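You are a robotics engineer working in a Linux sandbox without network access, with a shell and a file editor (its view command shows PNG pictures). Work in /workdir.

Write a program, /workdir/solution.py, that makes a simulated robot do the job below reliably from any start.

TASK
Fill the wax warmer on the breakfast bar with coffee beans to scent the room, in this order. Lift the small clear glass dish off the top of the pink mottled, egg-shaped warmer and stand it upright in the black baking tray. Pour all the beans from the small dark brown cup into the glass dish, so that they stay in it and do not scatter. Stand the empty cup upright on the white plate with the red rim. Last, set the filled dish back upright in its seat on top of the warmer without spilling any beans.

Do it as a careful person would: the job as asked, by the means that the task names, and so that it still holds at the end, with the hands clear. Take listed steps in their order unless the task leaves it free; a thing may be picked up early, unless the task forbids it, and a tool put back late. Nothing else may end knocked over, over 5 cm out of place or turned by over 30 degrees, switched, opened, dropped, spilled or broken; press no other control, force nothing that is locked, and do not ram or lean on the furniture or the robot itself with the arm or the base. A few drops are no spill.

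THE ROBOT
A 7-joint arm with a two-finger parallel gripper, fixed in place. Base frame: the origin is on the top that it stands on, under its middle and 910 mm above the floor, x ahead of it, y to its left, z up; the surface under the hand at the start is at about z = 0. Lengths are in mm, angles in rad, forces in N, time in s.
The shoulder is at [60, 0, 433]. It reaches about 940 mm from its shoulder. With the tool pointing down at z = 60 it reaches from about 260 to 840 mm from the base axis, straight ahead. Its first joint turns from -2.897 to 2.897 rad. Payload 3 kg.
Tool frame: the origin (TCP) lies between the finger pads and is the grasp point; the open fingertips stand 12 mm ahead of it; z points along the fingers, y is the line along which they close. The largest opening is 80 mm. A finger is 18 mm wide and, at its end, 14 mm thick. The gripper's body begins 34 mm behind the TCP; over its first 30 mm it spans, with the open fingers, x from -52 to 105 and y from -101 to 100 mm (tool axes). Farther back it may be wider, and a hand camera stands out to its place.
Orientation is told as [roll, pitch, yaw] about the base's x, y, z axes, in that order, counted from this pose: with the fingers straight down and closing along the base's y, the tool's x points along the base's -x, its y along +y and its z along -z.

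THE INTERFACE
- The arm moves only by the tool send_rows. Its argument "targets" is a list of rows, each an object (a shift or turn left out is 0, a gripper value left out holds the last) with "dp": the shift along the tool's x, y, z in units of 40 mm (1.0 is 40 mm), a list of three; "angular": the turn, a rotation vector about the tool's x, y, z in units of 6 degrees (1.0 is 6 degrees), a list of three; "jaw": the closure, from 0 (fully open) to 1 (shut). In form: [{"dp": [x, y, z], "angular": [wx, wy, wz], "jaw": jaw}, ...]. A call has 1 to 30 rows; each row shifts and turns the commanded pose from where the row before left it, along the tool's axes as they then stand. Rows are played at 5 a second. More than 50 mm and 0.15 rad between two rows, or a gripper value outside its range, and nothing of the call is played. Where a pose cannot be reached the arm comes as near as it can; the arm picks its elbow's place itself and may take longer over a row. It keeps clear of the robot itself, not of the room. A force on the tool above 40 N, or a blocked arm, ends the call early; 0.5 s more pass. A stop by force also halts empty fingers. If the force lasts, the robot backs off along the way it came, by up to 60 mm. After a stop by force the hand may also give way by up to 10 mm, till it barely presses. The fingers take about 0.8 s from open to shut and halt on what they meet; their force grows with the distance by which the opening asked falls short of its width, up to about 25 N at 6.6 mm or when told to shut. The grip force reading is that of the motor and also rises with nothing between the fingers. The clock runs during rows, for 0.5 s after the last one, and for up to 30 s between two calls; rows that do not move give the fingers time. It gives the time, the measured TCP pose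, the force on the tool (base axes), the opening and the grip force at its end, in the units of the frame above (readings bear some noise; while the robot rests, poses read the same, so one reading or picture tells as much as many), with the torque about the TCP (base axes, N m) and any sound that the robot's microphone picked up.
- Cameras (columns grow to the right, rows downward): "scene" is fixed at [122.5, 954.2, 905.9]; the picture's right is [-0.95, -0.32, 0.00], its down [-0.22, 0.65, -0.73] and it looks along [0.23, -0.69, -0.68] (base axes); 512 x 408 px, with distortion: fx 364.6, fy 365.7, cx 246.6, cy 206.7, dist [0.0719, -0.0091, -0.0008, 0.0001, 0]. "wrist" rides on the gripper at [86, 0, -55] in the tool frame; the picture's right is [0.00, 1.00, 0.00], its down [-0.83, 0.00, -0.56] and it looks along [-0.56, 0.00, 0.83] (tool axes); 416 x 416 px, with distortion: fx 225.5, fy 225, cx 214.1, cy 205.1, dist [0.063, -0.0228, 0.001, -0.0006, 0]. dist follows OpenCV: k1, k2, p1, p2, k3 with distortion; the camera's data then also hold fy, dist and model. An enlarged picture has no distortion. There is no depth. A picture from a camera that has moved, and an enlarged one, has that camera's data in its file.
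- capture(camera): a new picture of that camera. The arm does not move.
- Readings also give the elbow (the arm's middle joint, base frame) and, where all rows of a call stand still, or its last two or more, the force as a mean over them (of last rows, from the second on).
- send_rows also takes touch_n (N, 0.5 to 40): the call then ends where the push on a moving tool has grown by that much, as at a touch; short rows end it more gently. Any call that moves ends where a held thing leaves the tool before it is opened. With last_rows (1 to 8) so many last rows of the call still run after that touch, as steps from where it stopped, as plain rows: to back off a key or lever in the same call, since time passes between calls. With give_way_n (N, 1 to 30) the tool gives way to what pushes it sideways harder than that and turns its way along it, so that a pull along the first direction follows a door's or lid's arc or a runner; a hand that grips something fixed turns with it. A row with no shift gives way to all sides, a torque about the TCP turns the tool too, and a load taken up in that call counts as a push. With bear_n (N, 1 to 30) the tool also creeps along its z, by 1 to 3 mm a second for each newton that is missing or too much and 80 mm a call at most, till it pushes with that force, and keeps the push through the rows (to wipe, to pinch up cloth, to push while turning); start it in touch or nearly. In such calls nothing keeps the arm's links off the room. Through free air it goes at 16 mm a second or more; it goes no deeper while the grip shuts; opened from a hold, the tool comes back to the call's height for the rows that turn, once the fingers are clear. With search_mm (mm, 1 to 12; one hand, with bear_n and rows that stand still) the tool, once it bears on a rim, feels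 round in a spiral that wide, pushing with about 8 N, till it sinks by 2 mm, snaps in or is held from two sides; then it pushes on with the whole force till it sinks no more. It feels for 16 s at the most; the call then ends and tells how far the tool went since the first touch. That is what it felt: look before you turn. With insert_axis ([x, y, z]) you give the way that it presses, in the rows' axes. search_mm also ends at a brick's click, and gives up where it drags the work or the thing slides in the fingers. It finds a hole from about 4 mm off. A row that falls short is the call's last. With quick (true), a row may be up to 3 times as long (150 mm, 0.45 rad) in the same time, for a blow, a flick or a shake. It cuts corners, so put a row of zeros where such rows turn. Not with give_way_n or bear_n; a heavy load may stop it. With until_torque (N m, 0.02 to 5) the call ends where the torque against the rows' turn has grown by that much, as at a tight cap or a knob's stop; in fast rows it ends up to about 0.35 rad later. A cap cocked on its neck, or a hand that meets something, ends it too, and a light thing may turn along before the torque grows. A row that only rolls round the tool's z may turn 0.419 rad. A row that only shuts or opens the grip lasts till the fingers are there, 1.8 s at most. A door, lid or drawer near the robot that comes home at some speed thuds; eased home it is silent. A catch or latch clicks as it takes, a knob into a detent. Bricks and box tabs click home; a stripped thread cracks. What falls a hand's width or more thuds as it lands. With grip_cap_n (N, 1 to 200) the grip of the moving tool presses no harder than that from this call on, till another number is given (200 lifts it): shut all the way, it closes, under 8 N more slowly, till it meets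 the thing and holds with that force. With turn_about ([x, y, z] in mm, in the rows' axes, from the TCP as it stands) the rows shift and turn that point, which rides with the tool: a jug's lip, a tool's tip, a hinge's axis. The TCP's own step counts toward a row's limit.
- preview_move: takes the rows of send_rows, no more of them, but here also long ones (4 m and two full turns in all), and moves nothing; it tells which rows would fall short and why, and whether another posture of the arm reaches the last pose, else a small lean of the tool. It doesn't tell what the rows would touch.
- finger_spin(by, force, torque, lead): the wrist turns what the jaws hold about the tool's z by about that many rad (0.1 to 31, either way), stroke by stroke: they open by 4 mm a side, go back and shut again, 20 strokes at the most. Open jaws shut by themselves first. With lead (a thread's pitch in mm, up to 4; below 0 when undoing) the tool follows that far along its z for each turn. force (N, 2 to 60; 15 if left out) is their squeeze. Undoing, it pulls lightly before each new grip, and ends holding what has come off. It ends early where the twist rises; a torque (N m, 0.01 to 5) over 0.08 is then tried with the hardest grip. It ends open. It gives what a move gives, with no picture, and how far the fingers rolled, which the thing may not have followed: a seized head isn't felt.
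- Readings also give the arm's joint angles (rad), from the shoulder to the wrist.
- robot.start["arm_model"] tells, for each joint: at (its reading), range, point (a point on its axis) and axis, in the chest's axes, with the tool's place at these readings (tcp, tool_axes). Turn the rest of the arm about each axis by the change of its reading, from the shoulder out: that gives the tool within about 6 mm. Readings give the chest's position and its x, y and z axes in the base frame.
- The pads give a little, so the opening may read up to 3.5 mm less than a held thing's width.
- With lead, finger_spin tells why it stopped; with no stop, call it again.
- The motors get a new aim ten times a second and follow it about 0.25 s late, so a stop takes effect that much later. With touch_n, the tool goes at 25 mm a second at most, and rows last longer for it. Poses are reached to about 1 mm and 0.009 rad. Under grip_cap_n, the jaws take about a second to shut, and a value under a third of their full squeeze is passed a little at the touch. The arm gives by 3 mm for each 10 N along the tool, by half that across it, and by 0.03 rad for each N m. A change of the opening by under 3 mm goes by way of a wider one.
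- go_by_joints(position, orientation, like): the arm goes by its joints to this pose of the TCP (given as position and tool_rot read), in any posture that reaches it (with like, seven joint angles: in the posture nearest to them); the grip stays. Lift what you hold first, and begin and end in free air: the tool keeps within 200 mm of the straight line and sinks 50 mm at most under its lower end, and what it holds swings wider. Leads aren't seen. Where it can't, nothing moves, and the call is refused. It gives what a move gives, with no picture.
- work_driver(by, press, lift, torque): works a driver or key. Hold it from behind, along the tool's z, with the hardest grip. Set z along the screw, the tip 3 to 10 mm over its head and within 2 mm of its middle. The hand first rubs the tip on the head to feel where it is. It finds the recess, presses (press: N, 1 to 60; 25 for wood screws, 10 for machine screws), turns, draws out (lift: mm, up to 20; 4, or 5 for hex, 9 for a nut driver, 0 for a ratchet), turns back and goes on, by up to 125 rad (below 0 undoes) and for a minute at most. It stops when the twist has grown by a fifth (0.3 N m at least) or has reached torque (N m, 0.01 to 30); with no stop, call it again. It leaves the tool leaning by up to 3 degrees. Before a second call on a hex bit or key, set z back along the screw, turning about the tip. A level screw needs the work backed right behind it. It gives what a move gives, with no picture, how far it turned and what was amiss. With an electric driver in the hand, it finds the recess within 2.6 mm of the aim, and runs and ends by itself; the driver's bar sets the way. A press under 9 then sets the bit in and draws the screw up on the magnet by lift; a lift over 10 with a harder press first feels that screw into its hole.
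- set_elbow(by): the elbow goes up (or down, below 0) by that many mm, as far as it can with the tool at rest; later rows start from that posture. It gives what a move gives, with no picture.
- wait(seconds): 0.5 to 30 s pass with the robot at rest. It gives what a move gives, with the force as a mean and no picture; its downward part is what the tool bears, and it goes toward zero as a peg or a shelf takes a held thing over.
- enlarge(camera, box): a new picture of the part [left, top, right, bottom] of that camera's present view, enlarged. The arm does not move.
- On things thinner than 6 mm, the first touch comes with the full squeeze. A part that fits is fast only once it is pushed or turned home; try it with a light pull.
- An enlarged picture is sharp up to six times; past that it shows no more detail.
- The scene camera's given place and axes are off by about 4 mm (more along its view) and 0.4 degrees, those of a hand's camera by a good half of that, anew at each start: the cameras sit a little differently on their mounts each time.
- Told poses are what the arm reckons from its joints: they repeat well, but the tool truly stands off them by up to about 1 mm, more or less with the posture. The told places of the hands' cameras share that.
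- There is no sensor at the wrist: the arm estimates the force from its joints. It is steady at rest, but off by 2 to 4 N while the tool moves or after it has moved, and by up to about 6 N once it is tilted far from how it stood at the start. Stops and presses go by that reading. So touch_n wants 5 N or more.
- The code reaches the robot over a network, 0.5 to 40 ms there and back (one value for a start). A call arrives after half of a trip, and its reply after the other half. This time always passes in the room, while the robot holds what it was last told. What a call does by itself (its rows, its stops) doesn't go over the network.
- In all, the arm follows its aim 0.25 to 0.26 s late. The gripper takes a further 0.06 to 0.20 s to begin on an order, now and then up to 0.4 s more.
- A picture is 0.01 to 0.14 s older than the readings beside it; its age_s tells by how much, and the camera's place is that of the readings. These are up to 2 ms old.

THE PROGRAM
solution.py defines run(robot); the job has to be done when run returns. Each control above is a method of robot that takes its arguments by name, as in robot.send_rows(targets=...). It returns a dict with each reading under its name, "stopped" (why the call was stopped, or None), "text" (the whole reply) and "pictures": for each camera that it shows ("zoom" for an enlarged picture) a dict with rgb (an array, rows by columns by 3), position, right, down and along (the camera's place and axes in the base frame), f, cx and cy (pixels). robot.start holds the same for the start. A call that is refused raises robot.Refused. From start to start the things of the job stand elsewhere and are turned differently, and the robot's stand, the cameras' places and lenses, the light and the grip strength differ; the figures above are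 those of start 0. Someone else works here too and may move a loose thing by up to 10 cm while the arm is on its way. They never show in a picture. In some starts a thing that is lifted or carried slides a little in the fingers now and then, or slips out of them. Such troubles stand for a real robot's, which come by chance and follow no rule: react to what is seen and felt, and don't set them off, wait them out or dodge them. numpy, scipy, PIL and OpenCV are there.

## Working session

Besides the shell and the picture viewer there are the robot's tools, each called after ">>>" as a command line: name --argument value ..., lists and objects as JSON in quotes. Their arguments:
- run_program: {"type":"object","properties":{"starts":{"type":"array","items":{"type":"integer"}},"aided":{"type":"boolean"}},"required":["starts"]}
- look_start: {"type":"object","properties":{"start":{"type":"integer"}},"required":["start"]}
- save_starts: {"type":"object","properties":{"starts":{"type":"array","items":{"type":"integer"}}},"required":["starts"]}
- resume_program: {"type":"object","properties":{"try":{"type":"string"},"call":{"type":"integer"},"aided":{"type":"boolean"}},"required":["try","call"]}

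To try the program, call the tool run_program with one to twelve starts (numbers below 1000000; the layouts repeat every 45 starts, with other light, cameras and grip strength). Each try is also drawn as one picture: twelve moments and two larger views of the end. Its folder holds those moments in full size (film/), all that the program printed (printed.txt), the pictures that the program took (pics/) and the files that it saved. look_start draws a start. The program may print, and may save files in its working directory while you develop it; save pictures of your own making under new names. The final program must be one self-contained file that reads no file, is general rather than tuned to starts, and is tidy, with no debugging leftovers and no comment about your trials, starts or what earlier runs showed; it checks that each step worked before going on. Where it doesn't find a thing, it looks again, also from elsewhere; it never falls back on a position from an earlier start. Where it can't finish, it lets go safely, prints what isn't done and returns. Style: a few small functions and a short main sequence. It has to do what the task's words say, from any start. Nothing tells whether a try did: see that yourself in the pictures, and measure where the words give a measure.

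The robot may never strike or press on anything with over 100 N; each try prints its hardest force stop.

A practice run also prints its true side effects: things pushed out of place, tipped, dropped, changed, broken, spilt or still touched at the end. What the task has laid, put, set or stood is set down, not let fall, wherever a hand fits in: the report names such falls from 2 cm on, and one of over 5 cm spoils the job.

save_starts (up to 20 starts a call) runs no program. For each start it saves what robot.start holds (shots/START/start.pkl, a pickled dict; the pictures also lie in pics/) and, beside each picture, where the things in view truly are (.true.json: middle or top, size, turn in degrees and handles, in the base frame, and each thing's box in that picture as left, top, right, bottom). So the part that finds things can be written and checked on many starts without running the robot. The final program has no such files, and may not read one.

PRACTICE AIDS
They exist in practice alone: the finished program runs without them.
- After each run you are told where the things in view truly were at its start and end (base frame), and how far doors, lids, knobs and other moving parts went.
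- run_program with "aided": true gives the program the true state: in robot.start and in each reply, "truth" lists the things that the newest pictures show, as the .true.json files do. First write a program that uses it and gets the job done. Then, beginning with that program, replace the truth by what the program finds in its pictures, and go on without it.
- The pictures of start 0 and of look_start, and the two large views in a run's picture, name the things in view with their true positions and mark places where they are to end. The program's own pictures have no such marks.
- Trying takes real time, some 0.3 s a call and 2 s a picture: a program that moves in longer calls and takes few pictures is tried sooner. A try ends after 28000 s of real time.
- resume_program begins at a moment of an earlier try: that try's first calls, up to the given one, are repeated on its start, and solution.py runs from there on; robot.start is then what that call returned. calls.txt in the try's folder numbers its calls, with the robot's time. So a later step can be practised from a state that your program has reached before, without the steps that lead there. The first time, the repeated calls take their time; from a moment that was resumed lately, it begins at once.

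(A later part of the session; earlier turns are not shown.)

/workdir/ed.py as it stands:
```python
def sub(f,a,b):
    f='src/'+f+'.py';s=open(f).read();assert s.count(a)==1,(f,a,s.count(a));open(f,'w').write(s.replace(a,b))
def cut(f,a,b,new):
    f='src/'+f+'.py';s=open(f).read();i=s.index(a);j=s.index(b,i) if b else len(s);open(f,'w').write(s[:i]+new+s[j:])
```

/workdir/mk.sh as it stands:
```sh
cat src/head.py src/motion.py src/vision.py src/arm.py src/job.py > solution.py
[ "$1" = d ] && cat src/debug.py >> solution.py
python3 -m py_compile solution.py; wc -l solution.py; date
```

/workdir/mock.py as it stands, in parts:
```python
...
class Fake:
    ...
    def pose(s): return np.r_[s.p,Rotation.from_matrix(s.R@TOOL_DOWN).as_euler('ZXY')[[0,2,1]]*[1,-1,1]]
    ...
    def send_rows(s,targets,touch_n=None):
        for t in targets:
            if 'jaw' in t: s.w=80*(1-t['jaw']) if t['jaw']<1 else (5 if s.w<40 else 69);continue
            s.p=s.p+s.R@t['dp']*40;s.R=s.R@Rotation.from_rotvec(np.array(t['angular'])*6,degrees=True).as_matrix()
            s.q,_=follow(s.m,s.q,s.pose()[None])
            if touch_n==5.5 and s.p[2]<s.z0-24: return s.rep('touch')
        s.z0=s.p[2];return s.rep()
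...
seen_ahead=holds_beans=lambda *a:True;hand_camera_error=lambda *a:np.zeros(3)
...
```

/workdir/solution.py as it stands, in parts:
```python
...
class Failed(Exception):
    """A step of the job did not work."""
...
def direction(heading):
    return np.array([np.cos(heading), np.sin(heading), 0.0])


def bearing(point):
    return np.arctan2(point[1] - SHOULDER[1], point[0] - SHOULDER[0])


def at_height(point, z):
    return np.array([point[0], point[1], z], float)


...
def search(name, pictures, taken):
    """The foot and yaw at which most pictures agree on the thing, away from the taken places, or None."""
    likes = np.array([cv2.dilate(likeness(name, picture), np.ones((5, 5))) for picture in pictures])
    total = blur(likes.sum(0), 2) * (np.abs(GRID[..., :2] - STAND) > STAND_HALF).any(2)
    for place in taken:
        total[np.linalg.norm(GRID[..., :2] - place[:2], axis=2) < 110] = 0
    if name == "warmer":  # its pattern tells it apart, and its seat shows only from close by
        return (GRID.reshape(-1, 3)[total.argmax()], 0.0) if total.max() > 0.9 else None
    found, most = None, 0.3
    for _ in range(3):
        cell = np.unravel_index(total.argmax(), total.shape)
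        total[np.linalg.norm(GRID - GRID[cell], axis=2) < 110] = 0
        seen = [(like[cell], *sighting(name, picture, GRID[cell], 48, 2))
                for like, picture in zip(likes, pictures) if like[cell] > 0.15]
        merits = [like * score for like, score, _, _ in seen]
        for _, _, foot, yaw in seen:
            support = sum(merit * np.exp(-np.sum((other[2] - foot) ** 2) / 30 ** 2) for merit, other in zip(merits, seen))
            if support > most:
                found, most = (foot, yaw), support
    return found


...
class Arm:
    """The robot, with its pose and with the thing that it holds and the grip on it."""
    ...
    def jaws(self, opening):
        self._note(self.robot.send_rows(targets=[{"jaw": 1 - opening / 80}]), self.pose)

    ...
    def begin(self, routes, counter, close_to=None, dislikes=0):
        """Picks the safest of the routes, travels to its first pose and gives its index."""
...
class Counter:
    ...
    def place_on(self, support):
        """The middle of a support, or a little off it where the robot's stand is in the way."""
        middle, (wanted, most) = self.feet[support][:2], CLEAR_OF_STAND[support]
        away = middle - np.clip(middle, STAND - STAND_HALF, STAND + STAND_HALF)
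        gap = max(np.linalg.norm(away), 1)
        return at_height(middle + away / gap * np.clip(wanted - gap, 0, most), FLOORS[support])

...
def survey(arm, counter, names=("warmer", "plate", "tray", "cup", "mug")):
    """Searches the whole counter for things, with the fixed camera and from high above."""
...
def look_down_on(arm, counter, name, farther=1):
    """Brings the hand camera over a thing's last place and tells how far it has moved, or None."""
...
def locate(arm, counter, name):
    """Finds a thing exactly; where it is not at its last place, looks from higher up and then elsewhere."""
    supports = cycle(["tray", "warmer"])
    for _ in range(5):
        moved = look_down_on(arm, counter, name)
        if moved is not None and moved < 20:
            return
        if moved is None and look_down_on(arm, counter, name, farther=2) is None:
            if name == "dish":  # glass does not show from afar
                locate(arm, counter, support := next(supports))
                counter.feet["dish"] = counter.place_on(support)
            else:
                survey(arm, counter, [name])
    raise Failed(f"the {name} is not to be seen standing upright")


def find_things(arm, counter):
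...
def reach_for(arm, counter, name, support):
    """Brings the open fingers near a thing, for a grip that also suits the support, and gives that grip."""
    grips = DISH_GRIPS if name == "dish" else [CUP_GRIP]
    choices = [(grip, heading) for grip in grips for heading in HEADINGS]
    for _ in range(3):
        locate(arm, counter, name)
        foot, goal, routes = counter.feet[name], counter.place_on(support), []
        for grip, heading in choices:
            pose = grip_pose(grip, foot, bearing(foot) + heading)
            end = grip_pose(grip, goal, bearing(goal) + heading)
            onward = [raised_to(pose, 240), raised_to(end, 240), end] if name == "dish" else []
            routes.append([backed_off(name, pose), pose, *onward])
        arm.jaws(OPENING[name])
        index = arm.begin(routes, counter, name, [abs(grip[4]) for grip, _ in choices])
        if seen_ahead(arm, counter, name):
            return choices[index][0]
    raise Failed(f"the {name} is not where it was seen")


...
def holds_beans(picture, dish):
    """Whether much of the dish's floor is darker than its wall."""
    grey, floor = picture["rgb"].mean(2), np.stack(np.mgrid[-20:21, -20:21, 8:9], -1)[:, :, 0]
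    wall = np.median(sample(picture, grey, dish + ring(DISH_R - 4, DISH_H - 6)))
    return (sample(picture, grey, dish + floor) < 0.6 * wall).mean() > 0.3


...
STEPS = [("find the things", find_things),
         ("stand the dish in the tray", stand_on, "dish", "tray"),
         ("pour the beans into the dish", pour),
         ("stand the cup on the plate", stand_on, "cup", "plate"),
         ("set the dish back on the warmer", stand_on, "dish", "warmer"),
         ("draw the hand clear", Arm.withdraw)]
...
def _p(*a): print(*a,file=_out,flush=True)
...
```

```bash
cd /workdir && cat > e.py <<'E'
from ed import *
sub('job','< 0.6 * wall).mean() > 0.3','< 0.6 * wall).mean() > 0.5')
sub('job',"Whether much of the dish's","Whether most of the dish's")
cut('job','''    for _ in range(5):
        moved = look_down_on''','''    raise Failed(f"the {name} is not to be''','''    for _ in range(5):
        moved = look_down_on(arm, counter, name)
        if moved is None:
            moved = look_down_on(arm, counter, name, farther=2)
        if moved is None and name == "dish":  # glass does not show from afar
            support = next(supports)
            locate(arm, counter, support)
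            counter.feet["dish"] = counter.place_on(support)
        elif moved is None:
            survey(arm, counter, [name])
        elif moved < 20:
            return
''')
sub('job','''    for _ in range(3):
        locate(arm, counter, name)
''','''    dislikes = np.array([abs(grip[4]) for grip, _ in choices])
    for _ in range(4):
        locate(arm, counter, name)
''')
sub('job','''        index = arm.begin(routes, counter, name, [abs(grip[4]) for grip, _ in choices])
        if seen_ahead(arm, counter, name):
            return choices[index][0]
''','''        grip, tried = choices[arm.begin(routes, counter, name, dislikes)]
        if seen_ahead(arm, counter, name):
            return grip
        dislikes += [2 * (abs(heading - tried) < 0.3) for _, heading in choices]
''')
E
python3 e.py; python3 mock.py 0 0 "(1,15)"; sh mk.sh; awk 'length>120{print FILENAME": "FNR": "length": "$0}' solution.py; python3 -m pyflakes solution.py 2>&1 | head; for n in $(grep -oE "^[A-Z_]+(, [A-Z_]+)*" solution.py | tr -d ',' | sort -u); do c=$(grep -ow $n solution.py | wc -l); [ $c -lt 2 ] && echo unused $n; done; for d in runs/01[3-6]*; do grep -m1 -B1 survey $d/dbg.txt | head -1 | cut -d' ' -f1; done | sort -n | uniq -c
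```

```text
1 Done: the filled dish sits on the warmer and the empty cup stands on the plate.
     []
15 Done: the filled dish sits on the warmer and the empty cup stands on the plate.
     [('reach_for', 3.5)]
802 solution.py
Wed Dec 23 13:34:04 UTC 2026
solution.py: 359: 122:             support = sum(merit * np.exp(-np.sum((other[2] - foot) ** 2) / 30 ** 2) for merit, other in zip(merits, seen))
solution.py: 367: 125:     facings, gaps = (a.reshape(-1, 1) for a in np.meshgrid(np.arange(-1, 1, 0.04) + bearing(warmer), np.arange(120, 300, 6)))
python3.13: No module named pyflakes
unused L
      5 9
     11 10
     16 11
     13 12
      1 13
      2 14
```

```bash
cd /workdir && cat > e.py <<'E'
from ed import *
cut('vision','        merits = [like','            if support > most','''        for _, _, foot, yaw in seen:
            support = sum(like * score * np.exp(-np.sum((other - foot) ** 2) / 900) for like, score, other, _ in seen)
''')
sub('vision','''    facings, gaps = (a.reshape(-1, 1) for a in np.meshgrid(np.arange(-1, 1, 0.04) + bearing(warmer), np.arange(120, 300, 6)))
    along, contrast = np.arange(-220, 221, 10), 0
''','''    turns, gaps = np.mgrid[-1:1:0.04, 120:300:6].reshape(2, -1, 1)
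    facings, along, contrast = bearing(warmer) + turns, np.arange(-220, 221, 10), 0
''')
E
python3 e.py; sh mk.sh d; cat >> solution.py <<'E'
_done=set()
def _once(k):
    if k in _done: return False
    _done.add(k);_p('   ## FAULT',k);return True
_ft=find_things
def _ft2(a,c):
    _ft(a,c)
    c.feet['tray']=c.feet['tray']+90*direction(bearing(c.feet['tray'])+1)
    c.feet['plate']=c.feet['plate']+100*direction(bearing(c.feet['plate'])-0.7)
    c.feet['cup']=at_height(c.feet['plate'],0)
STEPS[0]=('find',_ft2)
_sa=seen_ahead
def seen_ahead(a,c,n): return _sa(a,c,n) and not _once('ahead'+n)
_cg=Arm.check_grip
def _cg2(a):
    if a.held=='dish' and (a.pose[2]>200 or 'aheadcup' in _done) and _once('lose%d'%(a.pose[2]>200)):
        a.robot.send_rows(targets=[{'jaw':0.8}]);a.robot.send_rows(targets=[{'jaw':0.8,'dp':[0,0,-.4]}]);a.jaws(0)
    _cg(a)
Arm.check_grip=_cg2
E
```

```text
852 solution.py
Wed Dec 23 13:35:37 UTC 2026
```

>>> run_program --starts '[135,141,151,154]' --aided true

```text
start 135: the program ran to its end; ended at 681 s after 449 calls; force stops 0; side effects: none; picture: runs/017_start135/film.png
truly, at the start (base frame, mm): wax dish middle [820.0, 260.0, 185.0], turned -90.0 degrees; baking tray middle [493.0, 311.0, 13.0], turned 34.0 degrees; coffee bean cup middle [488.0, -69.0, 38.0], turned 88.0 degrees; side plate middle [135.0, 401.0, 12.0], turned 77.0 degrees
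truly, at the end (base frame, mm): wax dish middle [502.0, 306.0, 24.0], turned -120.0 degrees; baking tray middle [493.0, 311.0, 13.0], turned 34.0 degrees; coffee bean cup middle [135.0, 402.0, 47.0], turned 162.0 degrees; side plate middle [135.0, 401.0, 12.0], turned 77.0 degrees
truly, parts that move: wax warmer button slides from 0 (shut) to 3 (open) mm: -0 at the start, -0 to -0 on the way, -0 at the end; odds and ends drawer slides from 0 (shut) to 220 (open) mm: 0 at the start, 0 to 0 on the way, 0 at the end; glazed cupboard door turns from 0 (shut) to 100 (open) degrees: 0 at the start, 0 to 0 on the way, 0 at the end
Trouble: the dish slipped out of the fingers.
Trouble: the cup is not to be seen standing upright.
Trouble: the dish slipped out of the fingers.
Trouble: the dish is not where it was seen.
Trouble: the dish is not where it was seen.
Trouble: the dish is not where it was seen.
Trouble: the dish is not where it was seen.
Not done: set the dish back on the warmer; draw the hand clear.

start 141: the program ran to its end; ended at 468 s after 323 calls; force stops 0; side effects: baking tray was pushed out of place; picture: runs/017_start141/film.png
truly, at the start (base frame, mm): wax dish middle [920.0, 160.0, 185.0], turned -90.0 degrees; baking tray middle [575.0, 324.0, 13.0], turned 145.0 degrees; coffee bean cup middle [675.0, 56.0, 38.0], turned 145.0 degrees; side plate middle [209.0, 317.0, 12.0], turned 30.0 degrees
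truly, at the end (base frame, mm): wax dish middle [913.0, 149.0, 185.0], turned -99.0 degrees; baking tray middle [479.0, 427.0, 13.0], turned 125.0 degrees; coffee bean cup middle [416.0, 186.0, 38.0], turned -61.0 degrees; side plate middle [209.0, 317.0, 12.0], turned 30.0 degrees
truly, parts that move: odds and ends drawer slides from 0 (shut) to 220 (open) mm: 0 at the start, 0 to 0 on the way, 0 at the end; wax warmer button slides from 0 (shut) to 3 (open) mm: -0 at the start, -0 to -0 on the way, -0 at the end
Trouble: the dish slipped out of the fingers.
Trouble: the dish is not where it was seen.
Trouble: the dish is not where it was seen.
Trouble: the dish is not where it was seen.
Trouble: the dish is not where it was seen.
Not done: stand the dish in the tray; pour the beans into the dish; stand the cup on the plate; set the dish back on the warmer; draw the hand clear.

start 151: the program ran to its end; ended at 189 s after 141 calls; force stops 0; side effects: none; picture: runs/017_start151/film.png
truly, at the start (base frame, mm): wax dish middle [679.0, 410.0, 185.0], turned -45.0 degrees; baking tray middle [418.0, 331.0, 13.0], turned 46.0 degrees; coffee bean cup middle [650.0, 144.0, 38.0], turned 111.0 degrees; side plate middle [320.0, -85.0, 12.0], turned 69.0 degrees
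truly, at the end (base frame, mm): wax dish middle [417.0, 333.0, 24.0], turned -24.0 degrees; baking tray middle [418.0, 331.0, 13.0], turned 46.0 degrees; coffee bean cup middle [650.0, 144.0, 38.0], turned 111.0 degrees; side plate middle [320.0, -85.0, 12.0], turned 69.0 degrees
truly, parts that move: wax warmer button slides from 0 (shut) to 3 (open) mm: -0 at the start, -0 to -0 on the way, -0 at the end; odds and ends drawer slides from 0 (shut) to 220 (open) mm: 0 at the start, 0 to 0 on the way, 0 at the end
Trouble: the dish slipped out of the fingers.
Trouble: the arm has no clear way.
Trouble: the arm has no clear way.
Trouble: the arm has no clear way.
Trouble: the arm has no clear way.
Trouble: the arm has no clear way.
Not done: pour the beans into the dish; stand the cup on the plate; set the dish back on the warmer; draw the hand clear.

start 154: the program ran to its end; ended at 471 s after 286 calls; force stops 0; side effects: none; picture: runs/017_start154/film.png
truly, at the start (base frame, mm): wax dish middle [210.0, -870.0, 185.0], turned 180.0 degrees; baking tray middle [115.0, -491.0, 13.0], turned -179.0 degrees; coffee bean cup middle [14.0, -748.0, 38.0], turned 46.0 degrees; side plate middle [265.0, -127.0, 12.0], turned -16.0 degrees
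truly, at the end (base frame, mm): wax dish middle [121.0, -490.0, 24.0], turned -111.0 degrees; baking tray middle [115.0, -491.0, 13.0], turned -179.0 degrees; coffee bean cup middle [14.0, -748.0, 38.0], turned 46.0 degrees; side plate middle [265.0, -127.0, 12.0], turned -16.0 degrees
truly, parts that move: odds and ends drawer slides from 0 (shut) to 220 (open) mm: 0 at the start, 0 to 0 on the way, 0 at the end; wax warmer button slides from 0 (shut) to 3 (open) mm: -0 at the start, -0 to -0 on the way, -0 at the end; glazed cupboard door turns from 0 (shut) to 100 (open) degrees: 0 at the start, 0 to 0 on the way, 0 at the end
Trouble: the dish slid to the fingertips.
Trouble: the cup is not where it was seen.
Trouble: the cup is not where it was seen.
Trouble: the cup is not where it was seen.
Trouble: the cup is not where it was seen.
Trouble: the cup is not where it was seen.
Not done: pour the beans into the dish; stand the cup on the plate; set the dish back on the warmer; draw the hand clear.
```

```bash
cd /workdir && for s in 135 141; do echo "#### $s"; grep -E "@|FAULT|MOVED|stopped|cost [0-9][0-9]" runs/017_start$s/dbg.txt | cut -c1-150 | head -$((s==135?74:38)); done
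```

```text
#### 135
   @survey {'warmer': [-32.0, -20.0], 'plate': [-1.5, -9.0], 'tray': [-1.5, -1.8], 'cup': [-7.5, -4.5], 'mug': [240.0, -19.0, 0.0]}
   @update warmer pic 18 moved 39.1 scores [0.24, 0.44] err [1.4, 0.4]
   @update warmer pic 21 moved 2.1 scores [0.47, 0.47] err [0.4, -1.4]
   @update tray pic 25 moved 88.0 scores [0.16, 0.6] err [0.7, 0.4]
   @update tray pic 28 moved 0.8 scores [0.69, 0.69] err [-0.1, 0.4]
   @update dish pic 31 moved 1.6 scores [0.3, 0.3] err [-0.5, -0.2]
   @ahead dish pic 35 True 0.31 [-0.4, -1.0] err [0.0, -0.2]
   ## FAULT aheaddish
   @update dish pic 38 moved 1.0 scores [0.27, 0.27] err [-0.9, -0.2]
   @ahead dish pic 42 True 0.36 [-1.0, -1.2] err [-0.2, -0.0]
   ## FAULT lose1
   @grip dish pic 49 [0.01, 0.08] [0.0, 38.7, 29.0] 0.0 err [-1.1, -1.2, 53.4] lean -0.3 0
   @update tray pic 58 moved 0.0 scores [0.68, 0.68] err [-0.1, 0.4]
   @update dish pic 63 moved None scores [0.08, 0.2] err [-329.5, 63.6]
   @update dish pic 66 moved None scores [0.16, 0.24] err [-329.5, 63.6]
   @update tray pic 70 moved 0.0 scores [0.68, 0.68] err [-0.1, 0.4]
   @update dish pic 74 moved None scores [0.03, 0.23] err [-327.1, 51.4]
   @update dish pic 78 moved None scores [0.07, 0.24] err [-327.1, 51.4]
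   @update warmer pic 82 moved 0.5 scores [0.46, 0.46] err [0.7, -1.9]
   @update dish pic 85 moved 1.9 scores [0.29, 0.29] err [-0.8, -0.6]
   @ahead dish pic 89 True 0.31 [-0.4, -1.6] err [0.0, -0.3]
   !! MOVED dish [820.0, 260.0, 185.0] [816.0, 263.0, 186.0] tilt 1 call 91 hand was [787, 238, 194] now [787.3, 237.6, 193.9]
   @grip dish pic 93 [0.23, 0.23] [-5.8, 38.0, 29.0] 0.0 err [0.3, 0.3, -0.3] lean 0.2 1
   @update tray pic 96 moved 0.0 scores [0.56, 0.56] err [-0.1, 0.4]
   @grip dish pic 98 [0.33, 0.33] [-6.8, 38.9, 30.7] 0.0 err [2.1, 0.6, -1.9] lean 0.3 1
100 142.3 [454, 311, 33] [81, 0, -6] F [2, 1, 1] w 3.2 q [0.5, 0.8, 0.1, 2.2, -0.9, 0.1, 0.0] inhand [-6, -36, 12] tilt 1  stopped in row 15: the forc
   @update tray pic 106 moved 0.0 scores [0.69, 0.69] err [-0.1, 0.4]
   @update dish pic 109 moved 1.6 scores [0.76, 0.76] err [-0.0, 0.1]
   @update cup pic 113 moved None scores [0.09, 0.25] err [-277.1, 524.3]
   @update cup pic 118 moved 259.8 scores [0.12, 0.36] err [-155.0, 753.6]
   @update cup pic 122 moved None scores [0.1, 0.25] err [-155.0, 753.6]
   @update cup pic 126 moved 235.2 scores [0.2, 0.35] err [-384.0, 700.0]
   @update cup pic 129 moved None scores [0.15, 0.25] err [-384.0, 700.0]
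   @update cup pic 133 moved 240.8 scores [0.22, 0.36] err [-230.7, 885.7]
   @update cup pic 137 moved None scores [0.09, 0.27] err [-230.7, 885.7]
   @update cup pic 140 moved 111.2 scores [0.14, 0.34] err [-120.0, 875.1]
   @update cup pic 143 moved None scores [0.14, 0.26] err [-120.0, 875.1]
   @update cup pic 147 moved None scores [0.23, 0.31] err [-120.0, 875.1]
   @survey {'warmer': [0.7, -1.9], 'plate': [75.9, 54.3], 'tray': [-0.1, 0.4], 'cup': [-7.8, -4.5], 'mug': [-10.0, 19.0], 'dish': [-0.0, 0.1]}
   @update cup pic 167 moved 9.3 scores [0.67, 0.67] err [0.7, -0.6]
   @ahead cup pic 172 True 0.5 [-1.6, 0.2] err [0.6, -1.5]
   ## FAULT aheadcup
   @update cup pic 176 moved 1.4 scores [0.67, 0.67] err [0.4, -0.1]
   @ahead cup pic 181 True 0.54 [-1.5, 0.2] err [0.7, -0.8]
   @grip cup pic 185 [0.6, 0.6] [-2.8, 0.0, 62.3] 43.5 err [-0.6, 0.1, 1.5] lean -1.5 1
   @grip cup pic 189 [0.58, 0.58] [-0.9, 0.0, 63.8] 42.2 err [0.1, -0.6, 0.2] lean 64.1 67
   @update dish pic 190 moved 1.0 scores [0.39, 0.39] err [0.4, -0.8]
   @grip cup pic 193 [0.61, 0.61] [-1.8, 0.0, 63.4] 42.2 err [0.0, -0.2, -0.2] lean 92.2 95
   @update plate pic 203 moved 92.7 scores [0.09, 0.43] err [0.0, 1.0]
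   @update plate pic 207 moved 0.0 scores [0.53, 0.53] err [0.0, 1.0]
   @grip cup pic 209 [0.55, 0.55] [-3.5, 0.0, 62.4] 43.5 err [-0.6, -0.9, 1.3] lean 1.4 3
211 298.1 [138, 402, 73] [-161, 43, 0] F [2, 2, 1] w 67.7 q [0.6, 0.8, 0.5, 2.3, 0.2, 0.8, -2.6] inhand [16, -1, 21] tilt 1  stopped in row 13: the fo
   @update plate pic 219 moved 0.4 scores [0.68, 0.68] err [0.5, 1.0]
   @update cup pic 223 moved 0.6 scores [0.77, 0.77] err [-0.4, -0.5]
   @update warmer pic 228 moved 0.2 scores [0.45, 0.45] err [0.9, -1.9]
   @update dish pic 232 moved 0.8 scores [0.76, 0.76] err [0.3, -0.0]
   @ahead dish pic 236 True 0.62 [-0.6, 0.4] err [0.0, -0.3]
   ## FAULT lose0
   @grip dish pic 243 [0.04, 0.2] [0.0, 38.7, 29.0] 0.0 err [-11.4, 5.0, 54.0] lean 0.2 0
   @update warmer pic 253 moved 3.0 scores [0.46, 0.46] err [-1.0, 0.4]
   @update dish pic 258 moved 170.7 scores [0.17, 0.36] err [316.3, -40.2]
   @update dish pic 263 moved None scores [0.2, 0.21] err [316.3, -40.2]
   @update dish pic 267 moved 9.1 scores [0.42, 0.42] err [321.9, -47.4]
   @ahead dish pic 271 False 0.16 [0.1, 3.6] err [321.9, -47.4]
   @update dish pic 274 moved None scores [0.2, 0.22] err [321.9, -47.4]
   @update dish pic 278 moved 1.9 scores [0.43, 0.43] err [322.9, -49.0]
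   @ahead dish pic 282 False 0.17 [-6.1, 3.0] err [322.9, -49.0]
   @update dish pic 285 moved 10.2 scores [0.21, 0.22] err [332.3, -52.9]
   @ahead dish pic 292 False 0.12 [-16.2, -7.2] err [332.3, -52.9]
   @update dish pic 298 moved 15.2 scores [0.21, 0.21] err [321.0, -42.6]
   @ahead dish pic 304 False 0.13 [-11.4, 15.4] err [321.0, -42.6]
   @update warmer pic 308 moved 0.7 scores [0.45, 0.45] err [-1.5, 0.9]
   @update dish pic 311 moved None scores [0.19, 0.21] err [321.0, -42.6]
   @update dish pic 315 moved 5.6 scores [0.43, 0.43] err [323.0, -47.9]
#### 141
   @survey {'warmer': [-4.0, -12.0], 'plate': [8.5, -7.0], 'tray': [0.2, -6.2], 'cup': [-1.0, 1.5], 'mug': [350.0, -116.2, 0.0]}
   @update warmer pic 20 moved 9.0 scores [0.44, 0.44] err [-0.7, -3.7]
   @update tray pic 24 moved 84.8 scores [0.18, 0.67] err [1.1, -1.0]
   @update tray pic 27 moved 2.2 scores [0.68, 0.68] err [1.1, -3.3]
   @update dish pic 30 moved 7.4 scores [0.23, 0.29] err [-1.0, 3.7]
   @ahead dish pic 36 False 0.35 [-3.8, 5.2] err [-1.0, 3.7]
   @update dish pic 41 moved 6.4 scores [0.25, 0.24] err [-3.1, -2.3]
   @ahead dish pic 48 True 0.49 [2.1, -0.9] err [-2.1, -1.7]
   ## FAULT aheaddish
   @update dish pic 54 moved 5.9 scores [0.23, 0.23] err [0.3, 3.7]
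   @ahead dish pic 61 True 0.49 [3.2, -5.4] err [0.5, 0.7]
   !! MOVED dish [920.0, 160.0, 185.0] [924.0, 159.0, 186.0] tilt 1 call 63 hand was [900, 129, 194] now [899.4, 128.5, 193.8]
   ## FAULT lose1
   @grip dish pic 68 [0.05, 0.14] [0.0, -38.7, 29.0] 22.0 err [1.8, 13.7, 53.0] lean 0.0 0
   @update tray pic 77 moved 3.2 scores [0.67, 0.67] err [-1.1, -1.0]
   @update dish pic 81 moved None scores [0.1, 0.21] err [-134.3, -7.4]
   @update dish pic 85 moved 155.5 scores [0.08, 0.44] err [-252.0, -109.0]
   @update dish pic 89 moved 19.4 scores [0.24, 0.28] err [-239.0, -94.7]
   !! MOVED cup [675.0, 56.0, 38.0] [675.0, 108.0, 38.0] tilt 0 call 92 hand was [665, -19, 77] now [706.2, 76.6, 84.5]
   @ahead dish pic 93 False 0.14 [-11.4, 16.0] err [-239.0, -94.7]
   @update dish pic 97 moved None scores [0.11, 0.24] err [-239.0, -94.7]
   @update dish pic 101 moved 61.3 scores [0.05, 0.54] err [-239.6, -33.4]
   @update dish pic 104 moved 6.0 scores [0.32, 0.32] err [-242.2, -38.8]
   !! MOVED tray [575.0, 324.0, 13.0] [564.0, 335.0, 13.0] tilt 0 call 107 hand was [699, 62, 77] now [683.7, 146.9, 83.5]
   !! MOVED cup [675.0, 108.0, 38.0] [651.0, 156.0, 43.0] tilt 14 call 107 hand was [699, 62, 77] now [683.7, 146.9, 83.5]
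   @ahead dish pic 108 False 0.16 [-15.8, 15.0] err [-242.2, -38.8]
   !! MOVED cup [651.0, 156.0, 43.0] [655.0, 147.0, 38.0] tilt 0 call 110 hand was [684, 147, 84] now [708.8, 64.6, 76.2]
   @update dish pic 111 moved None scores [0.11, 0.26] err [-242.2, -38.8]
   @update dish pic 115 moved 45.9 scores [0.08, 0.52] err [-262.0, 2.6]
   @update dish pic 118 moved 3.6 scores [0.28, 0.28] err [-263.4, -0.6]
   !! MOVED tray [564.0, 335.0, 13.0] [546.0, 358.0, 13.0] tilt 0 call 121 hand was [693, 109, 77] now [687.4, 157.7, 84.3]
   !! MOVED cup [655.0, 147.0, 38.0] [641.0, 188.0, 39.0] tilt 2 call 121 hand was [693, 109, 77] now [687.4, 157.7, 84.3]
   @ahead dish pic 122 False 0.19 [-5.5, -17.1] err [-263.4, -0.6]
   @update dish pic 125 moved None scores [0.09, 0.24] err [-263.4, -0.6]
   @update dish pic 129 moved 44.0 scores [0.1, 0.5] err [-276.0, 41.4]
   @update dish pic 133 moved 10.0 scores [0.32, 0.32] err [-269.6, 33.7]
   !! MOVED tray [546.0, 358.0, 13.0] [501.0, 402.0, 13.0] tilt 0 call 136 hand was [656, 134, 81] now [632.2, 219.5, 88.3]
   !! MOVED cup [640.0, 186.0, 38.0] [590.0, 241.0, 44.0] tilt 15 call 136 hand was [656, 134, 81] now [632.2, 219.5, 88.3]
```

```bash
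cd /workdir && for s in 151 154; do echo "#### $s"; grep -E "@|FAULT|MOVED|stopped|cost [0-9][0-9]" runs/017_start$s/dbg.txt | cut -c1-150 | sed -n '8,40p'; done
```

```text
#### 151
   @update dish pic 34 moved 1.1 scores [0.31, 0.31] err [-2.8, -1.0]
   @ahead dish pic 39 True 0.25 [2.4, 0.4] err [-2.4, 0.1]
   !! MOVED dish [679.0, 410.0, 185.0] [675.0, 409.0, 185.0] tilt 0 call 41 hand was [642, 427, 193] now [642.0, 427.2, 193.2]
   ## FAULT lose1
   @grip dish pic 46 [0.03, 0.12] [0.0, 38.7, 29.0] 0.0 err [-0.8, 1.7, 53.8] lean 0.1 0
   @update tray pic 54 moved 0.0 scores [0.67, 0.67] err [-2.3, 0.7]
   @update dish pic 58 moved None scores [0.08, 0.22] err [-248.0, -73.7]
   @update dish pic 62 moved None scores [0.12, 0.27] err [-248.0, -73.7]
   @update tray pic 65 moved 0.0 scores [0.67, 0.67] err [-2.3, 0.7]
   @update dish pic 68 moved None scores [0.1, 0.25] err [-260.3, -77.3]
   @update dish pic 72 moved None scores [0.08, 0.28] err [-260.3, -77.3]
   @update warmer pic 75 moved 0.2 scores [0.42, 0.42] err [-1.6, -0.1]
   @update dish pic 78 moved 5.0 scores [0.29, 0.29] err [-3.4, -0.7]
   @ahead dish pic 82 True 0.37 [-1.0, -0.4] err [-2.9, -0.5]
   @grip dish pic 86 [0.28, 0.28] [0.6, 38.0, 30.7] 0.0 err [-1.7, -0.7, -1.0] lean -0.1 1
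   @update tray pic 90 moved 0.0 scores [0.53, 0.53] err [-2.3, 0.7]
   @grip dish pic 92 [0.34, 0.34] [0.8, 38.0, 31.1] 0.0 err [-1.2, -1.1, -1.1] lean 0.1 1
94 135.9 [432, 298, 34] [-152, 0, -6] F [0, 1, 1] w 5.8 q [0.4, 0.7, 0.2, 2.3, -0.2, 0.1, -2.9] inhand [3, -37, 14] tilt 0  stopped in row 15: the for
   @update tray pic 99 moved 0.8 scores [0.69, 0.69] err [-1.6, 0.7]
   @update dish pic 103 moved 1.8 scores [0.76, 0.76] err [-2.3, 0.3]
   @update cup pic 107 moved None scores [0.07, 0.31] err [-276.5, -311.9]
   @update cup pic 112 moved 86.6 scores [0.19, 0.53] err [-192.1, -329.1]
   @update cup pic 117 moved 8.3 scores [0.47, 0.47] err [-185.0, -333.4]
   cost 54.84 n 0
   @update cup pic 122 moved 0.5 scores [0.45, 0.45] err [-185.2, -333.0]
   cost 54.84 n 0
   @update cup pic 127 moved 0.8 scores [0.43, 0.43] err [-184.8, -333.7]
   cost 54.84 n 0
   @update cup pic 132 moved 0.7 scores [0.43, 0.43] err [-185.0, -333.0]
   cost 54.84 n 0
   @update cup pic 137 moved 0.5 scores [0.44, 0.44] err [-184.8, -333.4]
   cost 54.84 n 0
#### 154
   ## FAULT aheaddish
   @update dish pic 51 moved 1.0 scores [0.31, 0.31] err [-0.7, 2.3]
   @ahead dish pic 55 True 0.33 [-1.0, -0.4] err [-1.0, 1.8]
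   ## FAULT lose1
   @grip dish pic 62 [0.14, 0.26] [11.8, 39.1, 48.5] -45.0 err [1.9, 2.2, 29.0] lean 0.0 0
   @update tray pic 69 moved 0.0 scores [0.68, 0.68] err [0.6, -2.3]
   @update dish pic 72 moved 2.1 scores [0.32, 0.32] err [-0.3, 2.0]
   @ahead dish pic 79 True 0.46 [1.0, -1.8] err [-0.4, 1.0]
   @grip dish pic 83 [0.4, 0.4] [0.0, 38.0, 29.6] 22.0 err [0.0, 0.2, 0.5] lean -0.1 1
   @update tray pic 88 moved 0.0 scores [0.51, 0.51] err [0.6, -2.3]
   @grip dish pic 90 [0.28, 0.28] [6.0, 36.6, 26.6] 22.0 err [-5.3, -2.6, 4.7] lean -0.0 4
92 165.4 [98, -460, 36] [37, 22, -6] F [-2, -1, 1] w 5.5 q [-1.7, 0.7, 0.2, 2.2, 0.7, 0.4, -2.9] inhand [5, -37, 13] tilt 3  stopped in row 12: the fo
93 166.8 [98, -460, 35] [37, 22, -6] F [-2, 0, 0] w 5.5 q [-1.7, 0.7, 0.2, 2.2, 0.7, 0.4, -2.9] inhand [6, -37, 13] tilt 2  stopped in row 4: the forc
   @update tray pic 100 moved 1.1 scores [0.68, 0.68] err [1.3, -1.5]
   @update dish pic 104 moved 6.9 scores [0.74, 0.74] err [0.6, -0.0]
   @update cup pic 108 moved None scores [0.08, 0.22] err [283.1, 524.4]
   @update cup pic 112 moved 272.3 scores [0.06, 0.42] err [133.5, 296.9]
   @update cup pic 116 moved 39.6 scores [0.13, 0.55] err [112.8, 263.2]
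   @update cup pic 119 moved 7.4 scores [0.59, 0.59] err [108.8, 256.9]
   @ahead cup pic 123 False 0.14 [8.5, 2.6] err [108.8, 256.9]
   @update cup pic 127 moved 0.8 scores [0.58, 0.58] err [108.3, 256.2]
   @ahead cup pic 132 False 0.17 [5.4, 2.0] err [108.3, 256.2]
   @update cup pic 135 moved 0.0 scores [0.59, 0.59] err [108.3, 256.2]
   @ahead cup pic 140 False 0.24 [12.6, 9.6] err [108.3, 256.2]
   @update cup pic 143 moved 0.2 scores [0.6, 0.6] err [108.1, 256.2]
   @ahead cup pic 148 False 0.28 [17.8, -13.0] err [108.1, 256.2]
   @update cup pic 153 moved 0.3 scores [0.59, 0.59] err [108.3, 256.4]
   @ahead cup pic 157 False 0.12 [9.5, 2.9] err [108.3, 256.4]
   @update cup pic 161 moved 0.2 scores [0.59, 0.59] err [108.3, 256.6]
   @ahead cup pic 166 False 0.24 [12.4, 9.8] err [108.3, 256.6]
   @update cup pic 170 moved 0.5 scores [0.6, 0.6] err [108.3, 256.2]
   @ahead cup pic 174 False 0.16 [5.5, 1.2] err [108.3, 256.2]
   @update cup pic 177 moved 0.0 scores [0.59, 0.59] err [108.3, 256.2]
```

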